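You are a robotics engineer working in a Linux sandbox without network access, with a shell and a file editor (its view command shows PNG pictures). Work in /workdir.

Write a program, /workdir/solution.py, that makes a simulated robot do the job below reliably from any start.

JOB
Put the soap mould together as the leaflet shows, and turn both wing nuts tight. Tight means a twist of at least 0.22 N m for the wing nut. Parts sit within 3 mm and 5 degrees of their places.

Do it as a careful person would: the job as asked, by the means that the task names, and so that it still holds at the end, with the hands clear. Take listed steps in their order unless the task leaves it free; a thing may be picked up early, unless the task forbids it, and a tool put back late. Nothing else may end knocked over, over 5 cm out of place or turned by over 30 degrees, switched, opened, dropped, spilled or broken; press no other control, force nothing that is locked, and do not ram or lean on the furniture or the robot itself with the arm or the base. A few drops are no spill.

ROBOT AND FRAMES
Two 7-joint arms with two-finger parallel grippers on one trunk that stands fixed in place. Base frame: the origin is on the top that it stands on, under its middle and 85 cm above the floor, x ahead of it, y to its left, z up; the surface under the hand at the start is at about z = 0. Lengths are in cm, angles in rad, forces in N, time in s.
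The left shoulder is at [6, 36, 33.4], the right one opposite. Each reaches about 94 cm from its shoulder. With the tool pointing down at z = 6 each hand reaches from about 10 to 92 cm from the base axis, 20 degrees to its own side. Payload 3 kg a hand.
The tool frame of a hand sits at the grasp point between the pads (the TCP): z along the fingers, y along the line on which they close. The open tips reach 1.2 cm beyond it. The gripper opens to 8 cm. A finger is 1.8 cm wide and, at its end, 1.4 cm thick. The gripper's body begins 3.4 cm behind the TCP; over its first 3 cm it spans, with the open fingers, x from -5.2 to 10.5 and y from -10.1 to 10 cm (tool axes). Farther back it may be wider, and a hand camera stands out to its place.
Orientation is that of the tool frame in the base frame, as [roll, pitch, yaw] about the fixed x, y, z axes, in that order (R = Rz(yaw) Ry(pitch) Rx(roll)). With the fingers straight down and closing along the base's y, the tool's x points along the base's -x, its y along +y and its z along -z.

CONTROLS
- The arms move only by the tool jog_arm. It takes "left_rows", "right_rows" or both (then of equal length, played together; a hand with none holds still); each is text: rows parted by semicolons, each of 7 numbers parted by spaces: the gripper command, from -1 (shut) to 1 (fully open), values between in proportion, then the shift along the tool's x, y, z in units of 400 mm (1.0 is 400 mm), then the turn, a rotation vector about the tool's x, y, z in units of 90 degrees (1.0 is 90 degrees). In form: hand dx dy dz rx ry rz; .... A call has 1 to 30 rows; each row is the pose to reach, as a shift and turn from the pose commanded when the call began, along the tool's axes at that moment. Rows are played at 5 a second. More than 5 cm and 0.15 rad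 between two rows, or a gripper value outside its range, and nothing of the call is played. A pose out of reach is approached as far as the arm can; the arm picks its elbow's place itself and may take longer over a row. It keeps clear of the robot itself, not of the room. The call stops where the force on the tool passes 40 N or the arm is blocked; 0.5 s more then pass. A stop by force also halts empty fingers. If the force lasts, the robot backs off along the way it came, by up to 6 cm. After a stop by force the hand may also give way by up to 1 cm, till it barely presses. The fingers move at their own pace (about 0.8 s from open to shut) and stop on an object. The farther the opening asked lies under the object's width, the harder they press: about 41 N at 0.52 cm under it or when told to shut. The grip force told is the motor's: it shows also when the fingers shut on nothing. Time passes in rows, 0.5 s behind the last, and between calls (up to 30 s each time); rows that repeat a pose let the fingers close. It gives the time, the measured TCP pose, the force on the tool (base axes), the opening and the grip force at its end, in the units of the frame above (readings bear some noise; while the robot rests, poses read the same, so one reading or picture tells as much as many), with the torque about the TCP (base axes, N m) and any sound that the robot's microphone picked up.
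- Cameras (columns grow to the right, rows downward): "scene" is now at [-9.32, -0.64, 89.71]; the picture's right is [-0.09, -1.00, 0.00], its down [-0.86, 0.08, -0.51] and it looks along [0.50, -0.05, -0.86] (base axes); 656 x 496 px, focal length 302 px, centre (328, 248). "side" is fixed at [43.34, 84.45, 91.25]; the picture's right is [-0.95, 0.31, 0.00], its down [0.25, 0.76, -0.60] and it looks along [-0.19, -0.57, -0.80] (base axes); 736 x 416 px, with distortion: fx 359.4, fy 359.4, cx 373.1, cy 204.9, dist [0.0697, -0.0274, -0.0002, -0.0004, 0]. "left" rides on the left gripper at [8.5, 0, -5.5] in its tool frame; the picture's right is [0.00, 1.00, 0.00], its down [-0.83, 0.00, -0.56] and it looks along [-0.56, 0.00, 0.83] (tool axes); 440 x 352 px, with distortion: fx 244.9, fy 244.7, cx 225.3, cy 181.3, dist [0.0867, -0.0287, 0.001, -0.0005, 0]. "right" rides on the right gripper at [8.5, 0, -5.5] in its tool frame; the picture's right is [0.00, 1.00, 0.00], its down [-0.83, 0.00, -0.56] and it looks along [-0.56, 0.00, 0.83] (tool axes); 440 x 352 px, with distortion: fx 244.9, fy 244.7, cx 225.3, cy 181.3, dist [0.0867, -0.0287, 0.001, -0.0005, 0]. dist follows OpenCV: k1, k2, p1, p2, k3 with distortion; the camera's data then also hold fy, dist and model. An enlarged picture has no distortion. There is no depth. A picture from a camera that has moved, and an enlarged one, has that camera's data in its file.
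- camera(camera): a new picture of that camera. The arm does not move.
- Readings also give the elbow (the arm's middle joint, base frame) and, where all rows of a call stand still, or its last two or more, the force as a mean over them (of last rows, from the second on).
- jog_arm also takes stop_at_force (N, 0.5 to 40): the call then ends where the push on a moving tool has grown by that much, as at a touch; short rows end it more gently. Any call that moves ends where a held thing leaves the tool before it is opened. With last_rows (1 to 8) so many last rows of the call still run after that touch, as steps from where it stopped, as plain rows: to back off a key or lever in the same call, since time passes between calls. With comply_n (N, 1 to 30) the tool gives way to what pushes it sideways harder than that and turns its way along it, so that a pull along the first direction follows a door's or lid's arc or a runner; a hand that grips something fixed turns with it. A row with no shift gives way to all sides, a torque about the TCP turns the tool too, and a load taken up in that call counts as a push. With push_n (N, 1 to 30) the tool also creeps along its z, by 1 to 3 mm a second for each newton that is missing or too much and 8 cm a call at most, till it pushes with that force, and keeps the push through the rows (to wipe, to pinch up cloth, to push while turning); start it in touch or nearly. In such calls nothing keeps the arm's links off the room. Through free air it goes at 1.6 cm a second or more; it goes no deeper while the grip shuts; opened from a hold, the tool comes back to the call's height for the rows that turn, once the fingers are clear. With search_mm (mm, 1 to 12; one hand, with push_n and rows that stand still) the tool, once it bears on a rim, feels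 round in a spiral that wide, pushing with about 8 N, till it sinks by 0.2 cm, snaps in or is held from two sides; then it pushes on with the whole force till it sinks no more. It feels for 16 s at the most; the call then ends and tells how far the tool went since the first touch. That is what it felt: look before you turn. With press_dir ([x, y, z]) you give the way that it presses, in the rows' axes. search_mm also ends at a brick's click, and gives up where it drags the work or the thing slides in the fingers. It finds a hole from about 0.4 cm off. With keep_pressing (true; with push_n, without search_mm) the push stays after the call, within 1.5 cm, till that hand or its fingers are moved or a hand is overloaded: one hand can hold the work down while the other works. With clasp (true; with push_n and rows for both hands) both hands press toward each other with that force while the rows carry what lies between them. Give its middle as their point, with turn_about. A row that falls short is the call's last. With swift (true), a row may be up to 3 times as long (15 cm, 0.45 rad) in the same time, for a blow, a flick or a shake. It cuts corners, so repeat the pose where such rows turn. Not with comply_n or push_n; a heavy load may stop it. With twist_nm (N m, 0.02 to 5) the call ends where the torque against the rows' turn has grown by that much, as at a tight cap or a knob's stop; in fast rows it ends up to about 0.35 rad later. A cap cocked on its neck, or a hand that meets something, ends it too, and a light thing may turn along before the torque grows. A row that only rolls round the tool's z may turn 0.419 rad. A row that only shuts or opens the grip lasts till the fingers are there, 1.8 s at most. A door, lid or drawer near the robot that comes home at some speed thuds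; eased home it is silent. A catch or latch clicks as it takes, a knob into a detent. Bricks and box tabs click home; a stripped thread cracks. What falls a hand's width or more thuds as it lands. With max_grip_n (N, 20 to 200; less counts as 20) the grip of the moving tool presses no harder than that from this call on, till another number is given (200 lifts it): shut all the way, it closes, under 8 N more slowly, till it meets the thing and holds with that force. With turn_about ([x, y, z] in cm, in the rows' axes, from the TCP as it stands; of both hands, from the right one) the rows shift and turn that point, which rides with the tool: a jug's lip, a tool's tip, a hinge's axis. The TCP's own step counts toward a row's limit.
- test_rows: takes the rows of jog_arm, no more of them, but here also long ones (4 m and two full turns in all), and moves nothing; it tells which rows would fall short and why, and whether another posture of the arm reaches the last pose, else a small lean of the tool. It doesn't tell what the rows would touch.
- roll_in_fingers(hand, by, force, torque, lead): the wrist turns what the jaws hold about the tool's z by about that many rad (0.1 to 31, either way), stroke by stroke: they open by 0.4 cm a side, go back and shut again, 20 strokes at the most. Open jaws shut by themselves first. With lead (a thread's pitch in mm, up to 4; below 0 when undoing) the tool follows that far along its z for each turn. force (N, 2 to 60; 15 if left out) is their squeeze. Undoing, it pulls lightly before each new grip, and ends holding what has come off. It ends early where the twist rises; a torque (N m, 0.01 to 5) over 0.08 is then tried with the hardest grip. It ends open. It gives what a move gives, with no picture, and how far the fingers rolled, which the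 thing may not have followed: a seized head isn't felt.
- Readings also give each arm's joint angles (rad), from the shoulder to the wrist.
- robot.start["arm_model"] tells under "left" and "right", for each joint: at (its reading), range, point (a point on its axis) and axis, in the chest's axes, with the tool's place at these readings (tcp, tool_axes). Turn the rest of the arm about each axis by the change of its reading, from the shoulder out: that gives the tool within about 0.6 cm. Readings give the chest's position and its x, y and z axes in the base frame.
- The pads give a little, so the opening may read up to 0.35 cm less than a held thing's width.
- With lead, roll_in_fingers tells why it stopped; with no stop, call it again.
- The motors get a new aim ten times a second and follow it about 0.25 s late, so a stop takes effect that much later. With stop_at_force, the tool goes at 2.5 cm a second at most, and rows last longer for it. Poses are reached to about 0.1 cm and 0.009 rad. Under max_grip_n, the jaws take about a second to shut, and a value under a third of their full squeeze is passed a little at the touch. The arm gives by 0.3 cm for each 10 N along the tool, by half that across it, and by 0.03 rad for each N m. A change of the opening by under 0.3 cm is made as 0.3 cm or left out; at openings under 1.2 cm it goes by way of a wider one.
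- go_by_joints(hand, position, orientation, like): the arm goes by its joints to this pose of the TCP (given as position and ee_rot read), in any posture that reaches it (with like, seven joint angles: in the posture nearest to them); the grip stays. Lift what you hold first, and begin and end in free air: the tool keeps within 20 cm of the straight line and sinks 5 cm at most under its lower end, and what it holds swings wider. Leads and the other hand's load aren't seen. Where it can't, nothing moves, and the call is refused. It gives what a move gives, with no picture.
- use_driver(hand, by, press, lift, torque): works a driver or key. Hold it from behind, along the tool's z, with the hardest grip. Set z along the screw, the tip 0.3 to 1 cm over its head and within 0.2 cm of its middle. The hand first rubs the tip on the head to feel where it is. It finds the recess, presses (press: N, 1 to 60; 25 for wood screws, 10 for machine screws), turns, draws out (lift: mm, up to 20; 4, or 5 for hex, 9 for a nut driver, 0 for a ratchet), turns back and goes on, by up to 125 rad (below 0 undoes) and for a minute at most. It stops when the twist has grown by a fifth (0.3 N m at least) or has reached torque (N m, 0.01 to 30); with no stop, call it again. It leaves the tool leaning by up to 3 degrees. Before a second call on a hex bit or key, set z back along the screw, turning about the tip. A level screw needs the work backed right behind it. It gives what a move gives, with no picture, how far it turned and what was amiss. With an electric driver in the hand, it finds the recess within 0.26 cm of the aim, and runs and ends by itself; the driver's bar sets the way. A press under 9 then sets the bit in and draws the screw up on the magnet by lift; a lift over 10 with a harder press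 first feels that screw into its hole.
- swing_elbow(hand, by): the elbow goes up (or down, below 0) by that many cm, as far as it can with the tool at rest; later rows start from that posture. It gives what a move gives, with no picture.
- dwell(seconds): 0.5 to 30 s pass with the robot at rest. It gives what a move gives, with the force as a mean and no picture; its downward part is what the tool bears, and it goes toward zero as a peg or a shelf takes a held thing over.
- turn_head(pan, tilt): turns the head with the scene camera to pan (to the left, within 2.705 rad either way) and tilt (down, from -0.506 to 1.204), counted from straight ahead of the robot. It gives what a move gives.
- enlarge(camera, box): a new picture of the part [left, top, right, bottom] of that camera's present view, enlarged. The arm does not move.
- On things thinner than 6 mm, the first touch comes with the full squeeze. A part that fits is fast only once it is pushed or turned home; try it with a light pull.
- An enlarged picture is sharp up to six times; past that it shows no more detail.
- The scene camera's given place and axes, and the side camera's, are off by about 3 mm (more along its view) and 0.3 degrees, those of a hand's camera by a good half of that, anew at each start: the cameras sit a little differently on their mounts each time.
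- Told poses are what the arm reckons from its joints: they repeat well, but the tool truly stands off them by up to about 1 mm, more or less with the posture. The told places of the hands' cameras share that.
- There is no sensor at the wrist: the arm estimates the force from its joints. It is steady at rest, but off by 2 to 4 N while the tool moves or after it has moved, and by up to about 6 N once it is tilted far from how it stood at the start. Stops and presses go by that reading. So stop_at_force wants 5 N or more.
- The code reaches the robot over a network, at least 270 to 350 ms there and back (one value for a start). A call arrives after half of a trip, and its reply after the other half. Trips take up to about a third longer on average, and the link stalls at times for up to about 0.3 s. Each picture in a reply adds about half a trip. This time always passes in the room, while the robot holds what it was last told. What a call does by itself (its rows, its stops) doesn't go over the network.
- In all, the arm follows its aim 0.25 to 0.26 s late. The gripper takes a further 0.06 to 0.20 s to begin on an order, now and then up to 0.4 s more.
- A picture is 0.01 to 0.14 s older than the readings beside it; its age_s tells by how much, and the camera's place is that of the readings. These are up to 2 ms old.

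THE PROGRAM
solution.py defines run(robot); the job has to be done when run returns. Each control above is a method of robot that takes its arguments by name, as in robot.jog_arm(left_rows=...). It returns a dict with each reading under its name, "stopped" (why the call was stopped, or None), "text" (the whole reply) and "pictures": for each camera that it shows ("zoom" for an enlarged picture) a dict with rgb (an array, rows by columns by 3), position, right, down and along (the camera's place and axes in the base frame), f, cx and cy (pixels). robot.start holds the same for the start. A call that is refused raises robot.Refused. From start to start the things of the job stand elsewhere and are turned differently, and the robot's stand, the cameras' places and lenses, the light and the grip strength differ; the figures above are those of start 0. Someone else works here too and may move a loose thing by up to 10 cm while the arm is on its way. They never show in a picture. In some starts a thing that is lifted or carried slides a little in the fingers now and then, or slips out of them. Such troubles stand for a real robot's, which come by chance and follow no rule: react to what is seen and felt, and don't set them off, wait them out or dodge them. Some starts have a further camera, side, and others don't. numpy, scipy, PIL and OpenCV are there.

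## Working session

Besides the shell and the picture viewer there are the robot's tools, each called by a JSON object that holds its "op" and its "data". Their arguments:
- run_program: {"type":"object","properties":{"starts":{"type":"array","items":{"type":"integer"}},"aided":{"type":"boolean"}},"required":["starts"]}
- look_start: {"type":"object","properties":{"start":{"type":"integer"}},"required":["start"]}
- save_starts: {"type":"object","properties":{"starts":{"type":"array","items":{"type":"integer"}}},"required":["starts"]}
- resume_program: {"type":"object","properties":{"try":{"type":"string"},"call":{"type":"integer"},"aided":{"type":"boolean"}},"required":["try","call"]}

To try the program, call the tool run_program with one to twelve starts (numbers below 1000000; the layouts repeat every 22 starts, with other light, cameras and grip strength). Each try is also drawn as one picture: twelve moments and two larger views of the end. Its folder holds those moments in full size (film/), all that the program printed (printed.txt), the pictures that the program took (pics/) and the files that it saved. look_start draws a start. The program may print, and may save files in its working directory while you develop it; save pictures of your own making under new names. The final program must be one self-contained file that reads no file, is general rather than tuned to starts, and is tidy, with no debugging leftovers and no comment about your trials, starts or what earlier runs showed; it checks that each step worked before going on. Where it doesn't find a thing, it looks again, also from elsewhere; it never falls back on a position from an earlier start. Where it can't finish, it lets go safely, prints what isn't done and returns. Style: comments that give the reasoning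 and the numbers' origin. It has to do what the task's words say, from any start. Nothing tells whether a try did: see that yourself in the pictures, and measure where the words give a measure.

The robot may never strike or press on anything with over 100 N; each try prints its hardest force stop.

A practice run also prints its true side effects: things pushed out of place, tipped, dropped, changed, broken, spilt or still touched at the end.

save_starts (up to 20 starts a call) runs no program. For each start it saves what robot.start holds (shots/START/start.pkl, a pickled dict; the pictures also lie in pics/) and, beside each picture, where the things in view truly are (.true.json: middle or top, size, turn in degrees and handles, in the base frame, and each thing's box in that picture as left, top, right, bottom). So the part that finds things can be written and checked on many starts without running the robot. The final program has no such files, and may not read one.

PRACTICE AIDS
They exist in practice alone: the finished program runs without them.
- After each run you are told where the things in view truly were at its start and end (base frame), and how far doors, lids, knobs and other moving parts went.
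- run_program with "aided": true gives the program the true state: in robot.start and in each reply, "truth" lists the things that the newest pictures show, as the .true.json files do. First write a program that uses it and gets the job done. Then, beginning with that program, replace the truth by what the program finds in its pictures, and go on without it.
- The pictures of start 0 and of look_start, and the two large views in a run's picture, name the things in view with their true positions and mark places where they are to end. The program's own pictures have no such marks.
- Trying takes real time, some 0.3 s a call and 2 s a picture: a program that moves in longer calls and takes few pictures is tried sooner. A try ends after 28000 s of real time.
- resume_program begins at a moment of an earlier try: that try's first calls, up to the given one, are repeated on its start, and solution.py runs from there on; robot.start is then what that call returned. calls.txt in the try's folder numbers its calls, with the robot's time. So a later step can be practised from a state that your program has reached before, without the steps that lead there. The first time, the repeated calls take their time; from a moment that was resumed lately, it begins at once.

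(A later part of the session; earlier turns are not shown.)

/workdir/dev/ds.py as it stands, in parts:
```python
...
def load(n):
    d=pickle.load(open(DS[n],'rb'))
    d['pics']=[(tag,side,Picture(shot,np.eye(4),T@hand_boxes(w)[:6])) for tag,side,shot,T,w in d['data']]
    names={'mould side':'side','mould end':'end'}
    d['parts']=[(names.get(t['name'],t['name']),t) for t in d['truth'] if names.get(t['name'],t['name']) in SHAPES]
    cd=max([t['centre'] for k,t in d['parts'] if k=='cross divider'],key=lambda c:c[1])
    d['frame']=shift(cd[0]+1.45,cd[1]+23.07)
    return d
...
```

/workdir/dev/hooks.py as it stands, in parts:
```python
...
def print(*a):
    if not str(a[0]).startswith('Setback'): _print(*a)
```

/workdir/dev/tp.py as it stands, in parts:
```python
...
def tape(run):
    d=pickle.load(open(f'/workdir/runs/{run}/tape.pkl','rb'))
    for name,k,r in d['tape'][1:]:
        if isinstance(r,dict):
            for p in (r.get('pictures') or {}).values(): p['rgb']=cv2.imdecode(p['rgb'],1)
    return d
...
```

{"op": "run_program", "data": {"starts": [142,143,144,145,146,147,148,149]}}

```text
start 142: the program ran to its end; ended at 915 s after 510 calls; force stops 0; side effects: none; picture: runs/043_start142/film.png
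truly, at the start (base frame, cm): mould side middle [33.3, 23.8, 3.7], turned 0.0 degrees; mould side middle [33.3, 16.0, 3.7], turned 0.0 degrees; long divider middle [33.3, 19.9, 3.7], turned 0.0 degrees; mould end middle [35.3, -18.7, 3.4], turned 0.0 degrees; mould end middle [35.3, -22.0, 3.4], turned 0.0 degrees; cross divider middle [35.3, -24.9, 3.4], turned 0.0 degrees; cross divider middle [35.3, -27.6, 3.4], turned 0.0 degrees; cross divider middle [35.3, -30.3, 3.4], turned 0.0 degrees; clamp block middle [23.1, 8.2, 3.6], turned -90.0 degrees; clamp block middle [19.8, -24.4, 3.6], turned 43.0 degrees; wing nut middle [23.1, -8.0, 2.0], turned -90.0 degrees; wing nut middle [20.4, -15.2, 1.7], turned 28.0 degrees; sprayer pump handle middle [63.0, 2.0, 24.1], slid to 0.0 (shut 0.0, open 9.0); sprayer trigger button middle [63.0, -3.8, 21.0], slid to -0.0 (shut 0.0, open 0.4); stain spray trigger middle [50.3, 15.3, 18.3], turned to -0.0 degrees (shut 0.0, open 18.0); grater drum middle [38.0, -43.0, 13.5], turned to 0.0 degrees (shut 0.0, open 360.0)
truly, at the end (base frame, cm): mould side middle [31.0, -1.9, 4.6], turned 90.0 degrees; mould side middle [42.6, -2.0, 4.6], turned -90.0 degrees; long divider middle [36.8, -1.9, 4.6], turned -90.0 degrees; mould end middle [36.8, 6.9, 4.9], turned 180.0 degrees; mould end middle [36.7, -10.8, 4.9], turned 0.0 degrees; cross divider middle [36.8, -2.0, 4.9], turned 0.0 degrees; cross divider middle [36.8, 2.3, 4.9], turned 0.0 degrees; cross divider middle [36.8, -6.2, 4.9], turned 180.0 degrees; clamp block middle [36.7, -12.7, 5.4], turned -91.0 degrees; clamp block middle [36.8, 8.9, 5.4], turned 90.0 degrees; wing nut middle [36.8, 9.5, 9.1], turned -85.0 degrees; wing nut middle [36.7, -13.3, 9.1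], turned -48.0 degrees; water pitcher middle [28.6, 74.0, 8.5], turned -125.0 degrees; hand-crank washer lid middle [52.8, 100.0, 24.0], turned to -0.0 degrees (shut 0.0, open 100.0); detergent pump middle [64.0, 73.0, 22.9], slid to -0.0 (shut 0.0, open 1.3); softener pump middle [64.0, 59.0, 22.9], slid to -0.0 (shut 0.0, open 1.3)
truly, parts that move: sprayer pump handle slides from 0 (shut) to 90 (open) mm: 0 at the start, 0 to 0 on the way, 0 at the end; sprayer trigger button slides from 0 (shut) to 4 (open) mm: -0 at the start, -0 to -0 on the way, -0 at the end; stain spray trigger turns from 0 (shut) to 18 (open) degrees: -0 at the start, -0 to -0 on the way, -0 at the end; grater drum turns from 0 (shut) to 360 (open) degrees: 0 at the start, 0 to 0 on the way, 0 at the end; soap flaker crank turns from 0 (shut) to 360 (open) degrees: 0 at the start, 0 to 0 on the way, 0 at the end; softener pump slides from 0 (shut) to 13 (open) mm: -0 at the start, -0 to -0 on the way, -0 at the end; hand-crank washer lid turns from 0 (shut) to 100 (open) degrees: -0 at the start, -0 to -0 on the way, -0 at the end; detergent pump slides from 0 (shut) to 13 (open) mm: -0 at the start, -0 to -0 on the way, -0 at the end
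The mould is together and both wing nuts are tight.
calls 510 t 915.3 cpu 72 MB 297

start 143: the program ran to its end; ended at 910 s after 503 calls; force stops 0; side effects: none; picture: runs/043_start143/film.png
truly, at the start (base frame, cm): mould side middle [33.3, 28.8, 3.7], turned 0.0 degrees; mould side middle [33.3, 21.0, 3.7], turned 0.0 degrees; long divider middle [33.3, 24.9, 3.7], turned 0.0 degrees; mould end middle [35.3, -13.7, 3.4], turned 0.0 degrees; mould end middle [35.3, -17.0, 3.4], turned 0.0 degrees; cross divider middle [35.3, -19.9, 3.4], turned 0.0 degrees; cross divider middle [35.3, -22.6, 3.4], turned 0.0 degrees; cross divider middle [35.3, -25.3, 3.4], turned 0.0 degrees; clamp block middle [23.1, 13.2, 3.6], turned -90.0 degrees; clamp block middle [23.1, 5.2, 3.6], turned -90.0 degrees; wing nut middle [23.5, -11.1, 1.7], turned -111.0 degrees; wing nut middle [21.9, -17.2, 1.7], turned 77.0 degrees; stain spray trigger middle [50.3, 20.3, 18.3], turned to -0.0 degrees (shut 0.0, open 18.0); stain spray middle [53.5, 20.8, 11.8], turned -170.0 degrees; battery charger plug middle [75.7, -19.0, 14.0], turned -90.0 degrees; sprayer pump handle middle [63.0, 7.0, 24.1], slid to 0.0 (shut 0.0, open 9.0)
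truly, at the end (base frame, cm): mould side middle [30.9, 3.2, 4.6], turned 89.0 degrees; mould side middle [42.5, 3.0, 4.6], turned -91.0 degrees; long divider middle [36.7, 3.1, 4.6], turned -91.0 degrees; mould end middle [36.9, 11.9, 4.9], turned -1.0 degrees; mould end middle [36.6, -5.7, 4.9], turned -1.0 degrees; cross divider middle [36.8, 3.0, 4.9], turned -1.0 degrees; cross divider middle [36.8, 7.3, 4.9], turned -1.0 degrees; cross divider middle [36.7, -1.1, 4.9], turned 179.0 degrees; clamp block middle [36.8, 13.8, 5.4], turned 89.0 degrees; clamp block middle [36.6, -7.6, 5.4], turned -90.0 degrees; wing nut middle [36.6, -8.2, 9.1], turned -90.0 degrees; wing nut middle [36.8, 14.6, 9.1], turned -119.0 degrees; water pitcher middle [28.6, 79.0, 8.5], turned -125.0 degrees; hand-crank washer lid middle [52.8, 105.0, 24.0], turned to -0.0 degrees (shut 0.0, open 100.0); soap mould leaflet middle [47.4, 52.8, 13.3], turned -90.0 degrees; scrubbing brush middle [27.0, 62.0, 1.9], turned -70.0 degrees
truly, parts that move: stain spray trigger turns from 0 (shut) to 18 (open) degrees: -0 at the start, -0 to -0 on the way, -0 at the end; sprayer pump handle slides from 0 (shut) to 90 (open) mm: 0 at the start, 0 to 0 on the way, 0 at the end; sprayer trigger button slides from 0 (shut) to 4 (open) mm: -0 at the start, -0 to -0 on the way, -0 at the end; soap flaker crank turns from 0 (shut) to 360 (open) degrees: 0 at the start, 0 to 0 on the way, 0 at the end; grater drum turns from 0 (shut) to 360 (open) degrees: 0 at the start, 0 to 0 on the way, 0 at the end; flake drawer slides from 0 (shut) to 80 (open) mm: 0 at the start, 0 to 0 on the way, 0 at the end; hand-crank washer lid turns from 0 (shut) to 100 (open) degrees: -0 at the start, -0 to -0 on the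 way, -0 at the end
The mould is together and both wing nuts are tight.
calls 503 t 909.8 cpu 82 MB 296

start 144: the program ran to its end; ended at 1103 s after 588 calls; force stops 0; side effects: none; picture: runs/043_start144/film.png
truly, at the start (base frame, cm): mould side middle [28.3, 23.8, 3.7], turned 0.0 degrees; mould side middle [28.3, 16.0, 3.7], turned 0.0 degrees; long divider middle [28.3, 19.9, 3.7], turned 0.0 degrees; mould end middle [19.5, -24.5, 3.1], turned 87.0 degrees; mould end middle [30.3, -22.0, 3.4], turned 0.0 degrees; cross divider middle [30.3, -24.9, 3.4], turned 0.0 degrees; cross divider middle [30.3, -27.6, 3.4], turned 0.0 degrees; cross divider middle [30.3, -30.3, 3.4], turned 0.0 degrees; clamp block middle [18.1, 8.1, 3.6], turned -90.0 degrees; clamp block middle [18.1, 0.1, 3.6], turned -90.0 degrees; wing nut middle [20.9, -12.6, 1.7], turned -71.0 degrees; wing nut middle [15.2, -13.4, 1.7], turned 158.0 degrees; sprayer pump handle middle [58.0, 2.0, 24.1], slid to 0.0 (shut 0.0, open 9.0); sprayer vent button middle [61.4, 2.0, 19.0], slid to -0.0 (shut 0.0, open 0.4); stain spray trigger middle [45.3, 15.3, 18.3], turned to -0.0 degrees (shut 0.0, open 18.0); shutter crank middle [65.1, -28.0, 38.4], turned to 0.0 degrees (shut 0.0, open 360.0)
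truly, at the end (base frame, cm): mould side middle [25.9, -1.7, 4.6], turned -90.0 degrees; mould side middle [37.5, -1.7, 4.6], turned -90.0 degrees; long divider middle [31.7, -1.7, 4.6], turned -90.0 degrees; mould end middle [31.6, -10.5, 4.9], turned -1.0 degrees; mould end middle [31.6, 7.1, 4.9], turned 179.0 degrees; cross divider middle [31.6, -1.7, 4.9], turned 179.0 degrees; cross divider middle [31.6, 2.5, 4.9], turned 0.0 degrees; cross divider middle [31.7, -6.0, 4.9], turned 180.0 degrees; clamp block middle [31.7, 9.0, 5.4], turned 90.0 degrees; clamp block middle [31.6, -12.4, 5.4], turned -90.0 degrees; wing nut middle [31.6, -13.2, 9.1], turned -92.0 degrees; wing nut middle [31.8, 9.6, 9.1], turned 96.0 degrees; detergent pump middle [59.0, 73.0, 22.9], slid to -0.0 (shut 0.0, open 1.3); water pitcher middle [23.6, 74.0, 8.5], turned -125.0 degrees; softener pump middle [59.0, 59.0, 22.9], slid to -0.0 (shut 0.0, open 1.3); dosing cup middle [51.0, 73.0, 3.0], turned -90.0 degrees
truly, parts that move: sprayer pump handle slides from 0 (shut) to 90 (open) mm: 0 at the start, 0 to 0 on the way, 0 at the end; sprayer vent button slides from 0 (shut) to 4 (open) mm: -0 at the start, -0 to -0 on the way, -0 at the end; stain spray trigger turns from 0 (shut) to 18 (open) degrees: -0 at the start, -0 to -0 on the way, -0 at the end; shutter crank turns from 0 (shut) to 360 (open) degrees: 0 at the start, 0 to 0 on the way, 0 at the end; softener pump slides from 0 (shut) to 13 (open) mm: -0 at the start, -0 to -0 on the way, -0 at the end; detergent pump slides from 0 (shut) to 13 (open) mm: -0 at the start, -0 to -0 on the way, -0 at the end; soap flaker crank turns from 0 (shut) to 360 (open) degrees: 0 at the start, 0 to 0 on the way, 0 at the end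; flake drawer slides from 0 (shut) to 80 (open) mm: 0 at the start, 0 to 0 on the way, 0 at the end
The mould is together and both wing nuts are tight.
calls 588 t 1102.9 cpu 86 MB 297

start 145: the program ran to its end; ended at 1004 s after 535 calls; force stops 0; side effects: none; picture: runs/043_start145/film.png
truly, at the start (base frame, cm): mould side middle [33.3, 18.8, 3.7], turned 0.0 degrees; mould side middle [33.3, 11.0, 3.7], turned 0.0 degrees; long divider middle [33.3, 14.9, 3.7], turned 0.0 degrees; mould end middle [35.3, -23.7, 3.4], turned 0.0 degrees; mould end middle [18.8, -26.8, 3.0], turned -6.0 degrees; cross divider middle [35.3, -29.9, 3.4], turned 0.0 degrees; cross divider middle [35.3, -32.6, 3.4], turned 0.0 degrees; cross divider middle [35.3, -35.3, 3.4], turned 0.0 degrees; clamp block middle [23.1, 3.2, 3.6], turned -90.0 degrees; clamp block middle [23.1, -4.8, 3.6], turned -90.0 degrees; wing nut middle [22.1, -19.9, 1.7], turned -158.0 degrees; wing nut middle [25.0, -33.7, 1.7], turned 96.0 degrees; stain spray trigger middle [50.3, 10.3, 18.3], turned to -0.0 degrees (shut 0.0, open 18.0); sprayer pump handle middle [63.0, -3.0, 24.1], slid to 0.0 (shut 0.0, open 9.0); shutter crank middle [70.1, -33.0, 38.4], turned to 0.0 degrees (shut 0.0, open 360.0); sprayer trigger button middle [63.0, -8.8, 21.0], slid to -0.0 (shut 0.0, open 0.4)
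truly, at the end (base frame, cm): mould side middle [31.0, -6.9, 4.6], turned 90.0 degrees; mould side middle [42.6, -6.9, 4.6], turned -90.0 degrees; long divider middle [36.8, -6.9, 4.6], turned -90.0 degrees; mould end middle [36.7, 1.9, 4.9], turned 0.0 degrees; mould end middle [36.8, -15.7, 4.9], turned 0.0 degrees; cross divider middle [36.8, -6.9, 4.9], turned 0.0 degrees; cross divider middle [36.7, -2.7, 4.9], turned 0.0 degrees; cross divider middle [36.8, -11.2, 4.9], turned 0.0 degrees; clamp block middle [36.7, -17.6, 5.4], turned -90.0 degrees; clamp block middle [36.8, 3.9, 5.4], turned 90.0 degrees; wing nut middle [36.8, 4.6, 9.1], turned -70.0 degrees; wing nut middle [36.7, -18.2, 9.1], turned -2.0 degrees; hand-crank washer lid middle [52.8, 95.0, 24.0], turned to -0.0 degrees (shut 0.0, open 100.0); water pitcher middle [28.6, 69.0, 8.5], turned -125.0 degrees; detergent pump middle [64.0, 68.0, 22.9], slid to -0.0 (shut 0.0, open 1.3); grater drum middle [38.0, -48.0, 13.5], turned to 0.0 degrees (shut 0.0, open 360.0)
truly, parts that move: stain spray trigger turns from 0 (shut) to 18 (open) degrees: -0 at the start, -0 to -0 on the way, -0 at the end; sprayer pump handle slides from 0 (shut) to 90 (open) mm: 0 at the start, 0 to 0 on the way, 0 at the end; shutter crank turns from 0 (shut) to 360 (open) degrees: 0 at the start, 0 to 0 on the way, 0 at the end; sprayer trigger button slides from 0 (shut) to 4 (open) mm: -0 at the start, -0 to -0 on the way, -0 at the end; charger lid turns from 0 (shut) to 100 (open) degrees: -0 at the start, -0 to -0 on the way, -0 at the end; soap flaker crank turns from 0 (shut) to 360 (open) degrees: 0 at the start, 0 to 0 on the way, 0 at the end; flake drawer slides from 0 (shut) to 80 (open) mm: 0 at the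 start, 0 to 0 on the way, 0 at the end; softener pump slides from 0 (shut) to 13 (open) mm: -0 at the start, -0 to -0 on the way, -0 at the end
The mould is together and both wing nuts are tight.
calls 532 t 1003.7 cpu 87 MB 297

start 146: the program ran to its end; ended at 1036 s after 524 calls; force stops 1, the hardest at 138 N; side effects: none; picture: runs/043_start146/film.png
truly, at the start (base frame, cm): mould side middle [33.3, 23.8, 3.7], turned 0.0 degrees; mould side middle [33.3, 16.0, 3.7], turned 0.0 degrees; long divider middle [33.3, 19.9, 3.7], turned 0.0 degrees; mould end middle [35.3, -18.7, 3.4], turned 0.0 degrees; mould end middle [35.3, -22.0, 3.4], turned 0.0 degrees; cross divider middle [35.3, -24.9, 3.4], turned 0.0 degrees; cross divider middle [35.3, -27.6, 3.4], turned 0.0 degrees; cross divider middle [35.3, -30.3, 3.4], turned 0.0 degrees; clamp block middle [23.1, 8.2, 3.6], turned -90.0 degrees; clamp block middle [23.1, 0.2, 3.6], turned -90.0 degrees; wing nut middle [18.7, -18.7, 0.8], turned -68.0 degrees; wing nut middle [24.1, -22.8, 1.7], turned -124.0 degrees; stain spray trigger middle [50.3, 15.3, 18.3], turned to -0.0 degrees (shut 0.0, open 18.0); shutter crank middle [70.1, -28.0, 38.4], turned to 0.0 degrees (shut 0.0, open 360.0); sprayer pump handle middle [63.0, 2.0, 24.1], slid to 0.0 (shut 0.0, open 9.0); stain spray middle [53.5, 15.8, 11.8], turned -170.0 degrees
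truly, at the end (base frame, cm): mould side middle [30.8, -2.0, 4.6], turned 90.0 degrees; mould side middle [42.4, -1.9, 4.6], turned -90.0 degrees; long divider middle [36.6, -1.9, 4.6], turned -90.0 degrees; mould end middle [36.5, 6.9, 4.9], turned -180.0 degrees; mould end middle [36.5, -10.7, 4.9], turned 0.0 degrees; cross divider middle [36.5, -2.0, 4.9], turned 0.0 degrees; cross divider middle [36.5, 2.3, 4.9], turned 0.0 degrees; cross divider middle [36.5, -6.2, 4.9], turned 180.0 degrees; clamp block middle [36.6, 8.8, 5.4], turned 90.0 degrees; clamp block middle [36.6, -12.7, 5.4], turned -90.0 degrees; wing nut middle [36.6, -13.3, 9.1], turned 64.0 degrees; wing nut middle [36.6, 9.5, 9.1], turned 27.0 degrees; water pitcher middle [28.6, 74.0, 8.5], turned -125.0 degrees; hand-crank washer lid middle [52.8, 100.0, 24.0], turned to -0.0 degrees (shut 0.0, open 100.0); detergent pump middle [64.0, 73.0, 22.9], slid to -0.0 (shut 0.0, open 1.3); softener pump middle [64.0, 59.0, 22.9], slid to -0.0 (shut 0.0, open 1.3)
truly, parts that move: stain spray trigger turns from 0 (shut) to 18 (open) degrees: -0 at the start, -0 to -0 on the way, -0 at the end; shutter crank turns from 0 (shut) to 360 (open) degrees: 0 at the start, 0 to 0 on the way, 0 at the end; sprayer pump handle slides from 0 (shut) to 90 (open) mm: 0 at the start, 0 to 0 on the way, 0 at the end; grater drum turns from 0 (shut) to 360 (open) degrees: 0 at the start, 0 to 0 on the way, 0 at the end; sprayer trigger button slides from 0 (shut) to 4 (open) mm: -0 at the start, -0 to -0 on the way, -0 at the end; soap flaker crank turns from 0 (shut) to 360 (open) degrees: 0 at the start, 0 to 0 on the way, 0 at the end; flake drawer slides from 0 (shut) to 80 (open) mm: 0 at the start, 0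 to 0 on the way, 0 at the end; softener pump slides from 0 (shut) to 13 (open) mm: -0 at the start, -0 to -0 on the way, -0 at the end
The mould is together and both wing nuts are tight.
calls 524 t 1035.6 cpu 95 MB 301

start 147: the program ran to its end; ended at 1161 s after 586 calls; force stops 1, the hardest at 40 N; side effects: none; picture: runs/043_start147/film.png
truly, at the start (base frame, cm): mould side middle [28.3, 28.8, 3.7], turned 0.0 degrees; mould side middle [28.3, 21.0, 3.7], turned 0.0 degrees; long divider middle [28.3, 24.9, 3.7], turned 0.0 degrees; mould end middle [30.3, -13.7, 3.4], turned 0.0 degrees; mould end middle [30.3, -17.0, 3.4], turned 0.0 degrees; cross divider middle [30.3, -19.9, 3.4], turned 0.0 degrees; cross divider middle [30.3, -22.6, 3.4], turned 0.0 degrees; cross divider middle [30.3, -25.3, 3.4], turned 0.0 degrees; clamp block middle [18.1, 13.2, 3.6], turned -90.0 degrees; clamp block middle [20.4, -8.9, 3.6], turned 82.0 degrees; wing nut middle [18.3, -24.0, 1.7], turned 43.0 degrees; wing nut middle [14.3, -19.0, 0.8], turned 52.0 degrees; stain spray trigger middle [45.3, 20.3, 18.3], turned to -0.0 degrees (shut 0.0, open 18.0); sprayer pump handle middle [58.0, 7.0, 24.1], slid to 0.0 (shut 0.0, open 9.0); stain spray middle [48.5, 20.8, 11.8], turned -170.0 degrees; sprayer trigger button middle [58.0, 1.2, 21.0], slid to -0.0 (shut 0.0, open 0.4)
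truly, at the end (base frame, cm): mould side middle [26.0, 3.1, 4.6], turned 90.0 degrees; mould side middle [37.6, 3.0, 4.6], turned -90.0 degrees; long divider middle [31.8, 3.1, 4.6], turned -90.0 degrees; mould end middle [31.9, 11.9, 4.9], turned 180.0 degrees; mould end middle [31.7, -5.8, 4.9], turned 0.0 degrees; cross divider middle [31.8, 3.0, 4.9], turned 0.0 degrees; cross divider middle [31.8, 7.2, 4.9], turned -180.0 degrees; cross divider middle [31.8, -1.2, 4.9], turned 180.0 degrees; clamp block middle [31.7, 13.8, 5.4], turned 91.0 degrees; clamp block middle [31.8, -7.7, 5.4], turned -90.0 degrees; wing nut middle [31.8, 14.5, 9.1], turned 124.0 degrees; wing nut middle [31.7, -8.3, 9.1], turned -24.0 degrees; detergent pump middle [59.0, 78.0, 22.9], slid to -0.0 (shut 0.0, open 1.3); softener pump middle [59.0, 64.0, 22.9], slid to -0.0 (shut 0.0, open 1.3); water pitcher middle [23.6, 79.0, 8.5], turned -125.0 degrees; hand-crank washer lid middle [47.8, 105.0, 24.0], turned to -0.0 degrees (shut 0.0, open 100.0)
truly, parts that move: stain spray trigger turns from 0 (shut) to 18 (open) degrees: -0 at the start, -0 to -0 on the way, -0 at the end; sprayer pump handle slides from 0 (shut) to 90 (open) mm: 0 at the start, 0 to 0 on the way, 0 at the end; sprayer trigger button slides from 0 (shut) to 4 (open) mm: -0 at the start, -0 to -0 on the way, -0 at the end; charger lid turns from 0 (shut) to 100 (open) degrees: -0 at the start, -0 to -0 on the way, -0 at the end; soap flaker crank turns from 0 (shut) to 360 (open) degrees: 0 at the start, 0 to 0 on the way, 0 at the end; grater drum turns from 0 (shut) to 360 (open) degrees: 0 at the start, 0 to 0 on the way, 0 at the end; flake drawer slides from 0 (shut) to 80 (open) mm: 0 at the start,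 0 to 0 on the way, 0 at the end; softener pump slides from 0 (shut) to 13 (open) mm: -0 at the start, -0 to -0 on the way, -0 at the end
The mould is together and both wing nuts are tight.
calls 582 t 1160.4 cpu 91 MB 297

start 148: the program ran to its end; ended at 1121 s after 586 calls; force stops 0; side effects: none; picture: runs/043_start148/film.png
truly, at the start (base frame, cm): mould side middle [28.3, 28.8, 3.7], turned 0.0 degrees; mould side middle [28.3, 21.0, 3.7], turned 0.0 degrees; long divider middle [28.3, 24.9, 3.7], turned 0.0 degrees; mould end middle [30.3, -13.7, 3.4], turned 0.0 degrees; mould end middle [30.3, -17.0, 3.4], turned 0.0 degrees; cross divider middle [30.3, -19.9, 3.4], turned 0.0 degrees; cross divider middle [30.3, -22.6, 3.4], turned 0.0 degrees; cross divider middle [30.3, -25.3, 3.4], turned 0.0 degrees; clamp block middle [18.1, 13.1, 3.6], turned -90.0 degrees; clamp block middle [18.1, 5.1, 3.6], turned -90.0 degrees; wing nut middle [14.5, -7.6, 1.0], turned 82.0 degrees; wing nut middle [18.9, -27.0, 1.7], turned -15.0 degrees; sprayer pump handle middle [58.0, 7.0, 24.1], slid to 0.0 (shut 0.0, open 9.0); sprayer vent button middle [61.4, 7.0, 19.0], slid to -0.0 (shut 0.0, open 0.4); stain spray trigger middle [45.3, 20.3, 18.3], turned to -0.0 degrees (shut 0.0, open 18.0); sprayer trigger button middle [58.0, 1.2, 21.0], slid to -0.0 (shut 0.0, open 0.4)
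truly, at the end (base frame, cm): mould side middle [25.8, 3.1, 4.6], turned 90.0 degrees; mould side middle [37.4, 3.0, 4.6], turned -90.0 degrees; long divider middle [31.6, 3.0, 4.6], turned -90.0 degrees; mould end middle [31.7, 11.9, 4.9], turned 180.0 degrees; mould end middle [31.5, -5.8, 4.9], turned 0.0 degrees; cross divider middle [31.6, 3.0, 4.9], turned 0.0 degrees; cross divider middle [31.6, 7.3, 4.9], turned 180.0 degrees; cross divider middle [31.5, -1.2, 4.9], turned 180.0 degrees; clamp block middle [31.7, 13.9, 5.4], turned 89.0 degrees; clamp block middle [31.6, -7.7, 5.4], turned -90.0 degrees; wing nut middle [31.6, -8.3, 9.1], turned -121.0 degrees; wing nut middle [31.7, 14.5, 9.1], turned -85.0 degrees; detergent pump middle [59.1, 78.0, 22.9], slid to -0.0 (shut 0.0, open 1.3); softener pump middle [59.0, 64.0, 22.9], slid to -0.0 (shut 0.0, open 1.3); water pitcher middle [23.6, 79.0, 8.5], turned -125.0 degrees; hand-crank washer lid middle [47.8, 105.0, 24.0], turned to -0.0 degrees (shut 0.0, open 100.0)
truly, parts that move: sprayer pump handle slides from 0 (shut) to 90 (open) mm: 0 at the start, 0 to 0 on the way, 0 at the end; sprayer vent button slides from 0 (shut) to 4 (open) mm: -0 at the start, -0 to -0 on the way, -0 at the end; stain spray trigger turns from 0 (shut) to 18 (open) degrees: -0 at the start, -0 to -0 on the way, -0 at the end; sprayer trigger button slides from 0 (shut) to 4 (open) mm: -0 at the start, -0 to -0 on the way, -0 at the end; soap flaker crank turns from 0 (shut) to 360 (open) degrees: 0 at the start, 0 to 0 on the way, 0 at the end; flake drawer slides from 0 (shut) to 80 (open) mm: 0 at the start, 0 to 0 on the way, 0 at the end; softener pump slides from 0 (shut) to 13 (open) mm: -0 at the start,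 -0 to -0 on the way, -0 at the end; detergent pump slides from 0 (shut) to 13 (open) mm: -0 at the start, -0 to -0 on the way, -0 at the end
The mould is together and both wing nuts are tight.
calls 583 t 1121.3 cpu 126 MB 332

start 149: the program ran to its end; ended at 1107 s after 582 calls; force stops 0; side effects: none; picture: runs/043_start149/film.png
truly, at the start (base frame, cm): mould side middle [33.3, 23.8, 3.7], turned 0.0 degrees; mould side middle [33.3, 16.0, 3.7], turned 0.0 degrees; long divider middle [33.3, 19.9, 3.7], turned 0.0 degrees; mould end middle [35.3, -18.7, 3.4], turned 0.0 degrees; mould end middle [35.3, -22.0, 3.4], turned 0.0 degrees; cross divider middle [35.3, -24.9, 3.4], turned 0.0 degrees; cross divider middle [35.3, -27.6, 3.4], turned 0.0 degrees; cross divider middle [35.3, -30.3, 3.4], turned 0.0 degrees; clamp block middle [23.1, 8.2, 3.6], turned -90.0 degrees; clamp block middle [23.1, 0.2, 3.6], turned -90.0 degrees; wing nut middle [19.1, -7.7, 0.8], turned 5.0 degrees; wing nut middle [19.2, -21.5, 1.0], turned -93.0 degrees; sprayer pump handle middle [63.0, 2.0, 24.1], slid to 0.0 (shut 0.0, open 9.0); stain spray trigger middle [50.3, 15.3, 18.3], turned to -0.0 degrees (shut 0.0, open 18.0); sprayer trigger button middle [63.0, -3.8, 21.0], slid to -0.0 (shut 0.0, open 0.4); stain spray middle [53.5, 15.8, 11.8], turned -170.0 degrees
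truly, at the end (base frame, cm): mould side middle [30.9, -1.7, 4.6], turned 90.0 degrees; mould side middle [42.5, -1.8, 4.6], turned -90.0 degrees; long divider middle [36.7, -1.7, 4.6], turned -90.0 degrees; mould end middle [36.7, 7.1, 4.9], turned 180.0 degrees; mould end middle [36.6, -10.5, 4.9], turned 0.0 degrees; cross divider middle [36.7, -1.7, 4.9], turned 0.0 degrees; cross divider middle [36.6, 2.5, 4.9], turned 0.0 degrees; cross divider middle [36.6, -6.0, 4.9], turned 179.0 degrees; clamp block middle [36.7, 9.0, 5.4], turned 90.0 degrees; clamp block middle [36.6, -12.5, 5.4], turned -90.0 degrees; wing nut middle [36.8, 9.6, 9.1], turned 8.0 degrees; wing nut middle [36.6, -13.2, 9.1], turned -115.0 degrees; water pitcher middle [28.6, 74.0, 8.5], turned -125.0 degrees; hand-crank washer lid middle [52.8, 100.0, 24.0], turned to -0.0 degrees (shut 0.0, open 100.0); detergent pump middle [64.0, 73.0, 22.9], slid to -0.0 (shut 0.0, open 1.3); softener pump middle [64.0, 59.0, 22.9], slid to -0.0 (shut 0.0, open 1.3)
truly, parts that move: sprayer pump handle slides from 0 (shut) to 90 (open) mm: 0 at the start, 0 to 0 on the way, 0 at the end; stain spray trigger turns from 0 (shut) to 18 (open) degrees: -0 at the start, -0 to -0 on the way, -0 at the end; sprayer trigger button slides from 0 (shut) to 4 (open) mm: -0 at the start, -0 to -0 on the way, -0 at the end; grater drum turns from 0 (shut) to 360 (open) degrees: 0 at the start, 0 to 0 on the way, 0 at the end; soap flaker crank turns from 0 (shut) to 360 (open) degrees: 0 at the start, 0 to 0 on the way, 0 at the end; softener pump slides from 0 (shut) to 13 (open) mm: -0 at the start, -0 to -0 on the way, -0 at the end; hand-crank washer lid turns from 0 (shut) to 100 (open) degrees: -0 at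 the start, -0 to -0 on the way, -0 at the end; detergent pump slides from 0 (shut) to 13 (open) mm: -0 at the start, -0 to -0 on the way, -0 at the end
The mould is together and both wing nuts are tight.
calls 582 t 1106.9 cpu 103 MB 321
```

```bash
cd /workdir && grep -B12 -A8 "limit at" runs/043_start146/log.txt | cut -c1-230; echo ======; grep -B9 -A4 "limit at" runs/043_start147/log.txt | cut -c1-230
```

```text
 382  724.0   fit_pose -> MOULD 0.70 [-0.24 -0.07  0.05] r[ 0.1 -0.1  0. ] moved [-0.24 -0.07  0.05  0.13 -0.1   0.03] 0.1s
 382  724.0   fit_pose -> MOULD 0.72 [-0.2  -0.05  0.07] r[ 0.2 -0.3  0.1] moved [-0.2  -0.05  0.07  0.21 -0.28  0.09] 0.1s
 382  724.0   fit_pose -> wing nut 0.72 [-0.26 11.39  8.09] r[ 0.1 -0.2 26.9] moved [-0.    0.02 -0.12  0.01  0.16  2.74] 0.0s
 382  724.0   fit_pose -> wing nut 0.45 [-0.26 11.39  8.1 ] r[ 0.2 -0.4 10.9] moved [-0.    0.01 -0.11  0.03 -0.11  1.72] 0.0s
 382  724.0   fit_pose -> wing nut 0.46 [-0.26 11.37  8.09] r[ 0.1 -0.4 37.7] moved [-0.    0.   -0.12  0.13 -0.05 -1.52] 0.0s
 382  724.0   fit_pose -> wing nut 0.42 [-0.26 11.38  8.69] r[ 0.3 -0.5 27.3] moved [ 0.    0.02 -0.12  0.25 -0.13  3.1 ] 0.0s
 382  724.0   fit_pose -> wing nut 0.34 [-0.26 11.38  8.56] r[ 0.2 -0.1 11.2] moved [ 0.    0.01 -0.25  0.06  0.22  2.01] 0.0s
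 382  724.0   fit_pose -> wing nut 0.29 [-0.25 11.35  8.95] r[ 0.1 -0.6 38.8] moved [-0.01 -0.02  0.14  0.07 -0.21 -0.34] 0.0s
 382  724.0 fit_next STATE wing nut [  0.   -11.45   8.7 ]
 382  724.0   plan_detour -> c19.7 8.9s
 382  724.0   take left wing nut c19.7 at[0.   1.32 1.67] w4.10 tilt -6->-25 from [-17.26 -16.61   1.6 ] r[124.2  -0.4 -67.6] to [-13.5  -20.13   2.05] r[105.  -0.  30.]
 383  735.4     . jog l [36.62  9.64 13.05] F [ 1.6 -0.9 -3.1] M [0.05 0.3  0.01] w 4.92   
 384  737.4     . go_ l [29.64 -3.54  8.66] F [ 3.  -0.9 -0.9] M [0.15 0.36 0.16] w 4.92  stopped (left hand): the force on the tool passed its limit at 138 N (the readings are fro 
 384  737.4 recover SETBACK the left arm was stopped on its way: stopped (left hand): the force on the tool passed its limit at 138 N (the readings are from after the stop); the commanded pose is now the measured one
 385  738.9   . jog l [29.72 -3.54 12.65] F [ 1.  -1.8 -2.3] M [0.13 0.05 0.  ] w 4.92   
 385  738.9 fit_next STATE wing nut [  0.   -11.45   8.7 ]
 385  738.9   plan_detour -> c20.5 7.5s
 385  738.9   take left wing nut c20.5 at[0.   1.28 1.44] w4.10 tilt 16->35 from [-17.26 -16.61   1.6 ] r[124.2  -0.4 -67.6] to [-10.   -20.     2.05] r[105.  -0.   0.]
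 386  747.7     . jog l [29.71 -3.54 12.64] F [ 1.  -1.7 -2.3] M [ 0.12  0.05 -0.01] w 4.92   
 387  753.0     . go_ l [ 17.8  -19.12   6.72] F [ 1.5  0.  -0.2] M [0.   0.25 0.03] w 4.92   
 388  753.0     fit_pose -> wing nut 0.79 [-17.4  -16.64   1.59] r[123.9  -0.3 -67.4] moved [-0.03  0.07  0.12 -0.35  0.11 -0.13] 0.0s
 389  754.9     . jog l [ 17.59 -19.14   4.28] F [ 1.2 -0.4 -1.4] M [0.08 0.14 0.05] w 4.92   
======
 297  558.8     . jog l [ 18.36 -23.57   2.58] F [-0.3  1.1  0.4] M [-0.21  0.04 -0.02] w 1.4   
 298  560.3     . jog l [ 18.27 -23.56   4.5 ] F [-0.6 -0.6 -0.5] M [ 0.05 -0.11 -0.01] w 1.4   
 298  560.3   set_down [-10.   -19.97   1.73] r[90.  16.   0.2]
 299  562.6     . go_ l [ 21.82 -17.53   5.58] F [ 0.  -1.3 -0.6] M [ 0.07 -0.02 -0.02] w 1.38   
 300  562.6     fit_pose -> wing nut 0.69 [ -9.98 -19.92   4.7 ] r[90.1 16.2  1. ] moved [ 0.01 -0.03 -0.07 -0.08  0.46 -0.22] 0.0s
 300  562.6     fit_pose -> wing nut 0.70 [-10.46 -19.94   4.45] r[90.1 17.   0.9] moved [-0.38 -0.41 -0.05 -0.08  0.4  -1.04] 0.0s
 300  562.6     fit_pose -> wing nut 0.69 [-10.57 -19.95   4.38] r[90.1 18.   0.9] moved [-0.47 -0.5  -0.05 -0.07  0.38 -1.97] 0.0s
 300  562.6     look_at_hold -> [-0.1   0.12 -0.07 -0.08  0.46 -0.09] 0.0s
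 301  564.5     . jog l [ 21.79 -17.58   3.57] F [-0.2  1.  -0.2] M [-0.09 -0.1  -0.15] w 1.38   
 302  566.2     . jog l [ 21.74 -17.64   2.61] F [-1.2  0.  -1.1] M [-0.06 -0.05 -0.21] w 1.38 {'stop_at_force': 5} stopped in row 5 (left hand): the force on the tool passed its limit at 40 N (the readings 
 302  566.2     lower -> 0.00 0.0s
 303  567.5     . jog l [ 21.77 -17.63   2.71] F [-1.3  0.3 -1.5] M [-0.09 -0.04 -0.17] w 1.38   
 304  569.1     . jog l [ 21.77 -17.63   2.71] F [-1.4  0.4 -1.2] M [-0.11 -0.05 -0.14] w 2.28   
 305  570.8     . jog l [ 21.78 -17.68   7.75] F [-0.9  0.2 -0.2] M [-0.25 -0.12 -0.04] w 2.28   
```

```bash
cd /workdir; python - <<'E'
import pickle
for run in ('043_start146','043_start147','040_start105','042_start137'):
    d=pickle.load(open(f'/workdir/runs/{run}/tape.pkl','rb'))
    for i,(name,k,r) in enumerate(d['tape']):
        if isinstance(r,dict) and 'limit at' in str(r.get('stopped')):
            print(run,i,name,k); print(r['text'][:1500]); print()
E
```

```text
043_start146 384 go_by_joints {'hand': 'left', 'position': [17.55814158349202, -19.19507039341941, 6.6954155455632565], 'like': [0.4139982501992127, 0.7877996623569063, 0.9, 2.113504762083533, -0.8670736123201443, 0.6618446167661654, -0.8632744090877691], 'orientation': [3.1350531293470034, 0.10093371590595202, 0.39017788109893137]}
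t: 737.4
left_position: [29.64, -3.54, 8.66]
left_ee_rot: [-3.056, 0.035, 0.34]
left_wrist_force: [3.0, -0.9, -0.9]
left_torque: [0.15, 0.36, 0.16]
left_gripper_width: 4.92
left_gripper_force: 0.0
left_joint angles: [0.328, 0.333, 0.648, 2.452, -0.37, 0.545, -1.515]
left_elbow: [20.1, 25.9, 61.12]
right_position: [33.36, -75.34, 43.45]
right_ee_rot: [-3.095, 0.028, -2.857]
right_wrist_force: [0.3, 0.1, 0.7]
right_torque: [0.0, 0.27, -0.1]
right_gripper_width: 3.4
right_gripper_force: 0.1
right_joint angles: [0.264, -0.62, -0.983, 2.105, -0.52, 1.381, -0.826]
right_elbow: [-6.3, -46.4, 61.81]
chest position: [-0.0, 0.0, 33.39]
chest axes: [[1.0, -0.0001, 0.0], [0.0001, 1.0, 0.0], [0.0, 0.0, 1.0]]
stops so far: 1, the hardest at 138 N
stopped (left hand): the force on the tool passed its limit at 138 N (the readings are from after the stop); the commanded pose is now the measured one

043_start147 302 jog_arm {'left_rows': '-1.00000 0.00076 -0.00002 0.00787 -0.00033 0.00029 0.00052; -1.00000 0.00151 -0.00005 0.01574 -0.00067 0.00057 0.00104; -1.00000 0.00227 -0.00007 0.02361 -0.00100 0.00086 0.00155; -1.00000 0.00302 -0.00010 0.03148 -0.00133 0.00115 0.00207; -1.00000 0.00302 -0.00010 0.03148 -0.00133 0.00115 0.00207', 'stop_at_force': 5}
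t: 566.2
left_position: [21.74, -17.64, 2.61]
left_ee_rot: [3.137, 0.101, -0.014]
left_wrist_force: [-1.2, 0.0, -1.1]
left_torque: [-0.06, -0.05, -0.21]
left_gripper_width: 1.38
left_gripper_force: 40.9
left_joint angles: [0.853, 0.637, 0.384, 2.124, -0.29, 0.469, -1.721]
left_elbow: [20.09, 15.2, 54.31]
right_position: [33.36, -75.38, 43.46]
right_ee_rot: [-3.1, 0.031, -2.861]
right_wrist_force: [-1.1, 0.6, -0.5]
right_torque: [0.0, -0.14, 0.03]
right_gripper_width: 3.4
right_gripper_force: 0.1
right_joint angles: [0.286, -0.637, -0.997, 2.101, -0.534, 1.391, -0.81]
right_elbow: [-6.6, -46.89, 61.49]
left joints allow a turn about the tool's z of: [2.443, -4.538]
chest position: [0.02, 0.01, 33.39]
chest axes: [[1.0, 0.0, 0.0], [0.0, 1.0, 0.0], [0.0, 0.0, 1.0]]
stops so far: 1, the hardest at 40 N
stopped in row 5 (left hand): the force on the tool passed its limit at 40 N (the readings are from after the stop); the commanded pose is now the measured one

040_start105 270 jog_arm {'left_rows': '-1.00000 0.00000 0.00000 0.00000 0.00000 0.00000 0.00000; -1.00000 0.00000 0.00000 0.00000 0.00000 0.00000 0.00000'}
t: 486.4
left_position: [18.83, -7.41, 2.47]
left_ee_rot: [3.131, -0.117, 0.072]
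left_wrist_force: [-1.2, -0.9, 3.9]
left_mean force: [-0.69, 1.67, 4.46]
left_torque: [-0.17, 0.05, 0.22]
left_gripper_width: 1.17
left_gripper_force: 28.3
left_joint angles: [0.433, 0.592, 0.724, 2.417, -1.22, 0.511, -0.859]
left_elbow: [24.41, 21.5, 56.19]
right_position: [33.26, -75.39, 43.45]
right_ee_rot: [-3.098, 0.028, -2.859]
right_wrist_force: [-0.4, 1.7, 1.3]
right_mean force: [0.78, 1.07, 0.92]
right_torque: [-0.32, -0.3, -0.14]
right_gripper_width: 3.39
right_gripper_force: 0.1
right_joint angles: [0.269, -0.625, -0.986, 2.103, -0.524, 1.386, -0.822]
right_elbow: [-6.39, -46.6, 61.72]
left joints allow a turn about the tool's z of: [2.793, -4.363]
chest position: [-0.01, 0.0, 33.41]
chest axes: [[1.0, 0.0, 0.0], [0.0, 1.0, 0.0], [0.0, 0.0, 1.0]]
stops so far: 1, the hardest at 47 N
stopped in row 1 (left hand): the force on the tool passed its limit at 47 N (the readings are from after the stop); the commanded pose is now the measured one

042_start137 412 jog_arm {'left_rows': '-0.30000 0.00048 -0.00004 0.00223 0.00019 0.00007 -0.00010; -0.30000 0.00096 -0.00008 0.00446 0.00037 0.00014 -0.00020; -0.30000 0.00144 -0.00012 0.00669 0.00056 0.00022 -0.00030; -0.30000 0.00192 -0.00015 0.00892 0.00075 0.00029 -0.00041; -0.30000 0.00240 -0.00019 0.01115 0.00094 0.00036 -0.00051; -0.30000 0.00288 -0.00023 0.01337 0.00112 0.00043 -0.00061; -0.30000 0.00336 -0.00027 0.01560 0.00131 0.00050 -0.00071; -0.30000 0.00384 -0.00031 0.01783 0.00150 0.00058 -0.00081; -0.30000 0.00432 -0.00035 0.02006 0.00169 0.00065 -0.00091; -0.30000 0.00480 -0.00039 0.02229 0.00187 0.00072 -0.00101; -0.30000 0.00528 -0.00043 0.02452 0.00206 0.00079 -0.00111; -0.30000 0.00528 -0.00043 0.02452 0.00206 0.00079 -0.00111', 'stop_at_force': 8}
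t: 766.1
left_position: [18.95, -25.66, 2.6]
left_ee_rot: [3.133, 0.169, 1.054]
left_wrist_force: [-0.1, -1.2, -0.7]
left_torque: [0.17, -0.05, -0.04]
left_gripper_width: 2.79
left_gripper_force: 0.1
left_joint angles: [0.984, 0.744, 0.347, 1.958, -0.312, 0.368, -0.571]
left_elbow: [18.7, 11.89, 51.41]
right_position: [33.27, -75.38, 43.42]
right_ee_rot: [-3.1, 0.028, -2.862]
right_wrist_force: [2.3, -0.9, -2.3]
right_torque: [0.01, 0.28, -0.05]
right_gripper_width: 3.4
right_gripper_force: 0.0
right_joint angles: [0.265, -0.621, -0.984, 2.105, -0.518, 1.384, -0.824]
right_elbow: [-6.39, -46.5, 61.81]
left joints allow a turn about the tool's z of: [1.047, -0.349]
chest position: [-0.01, -0.02, 33.4]
chest axes: [[1.0, 0.0, 0.0], [0.0, 1.0, 0.0], [0.0, 0.0, 1.0]]
stops so far: 1, the hardest at 40 N
stopped in row 6 (left hand): the force on the tool passed its limit at 40 N (the readings are from after the stop); the commanded pose is now the measured one
```

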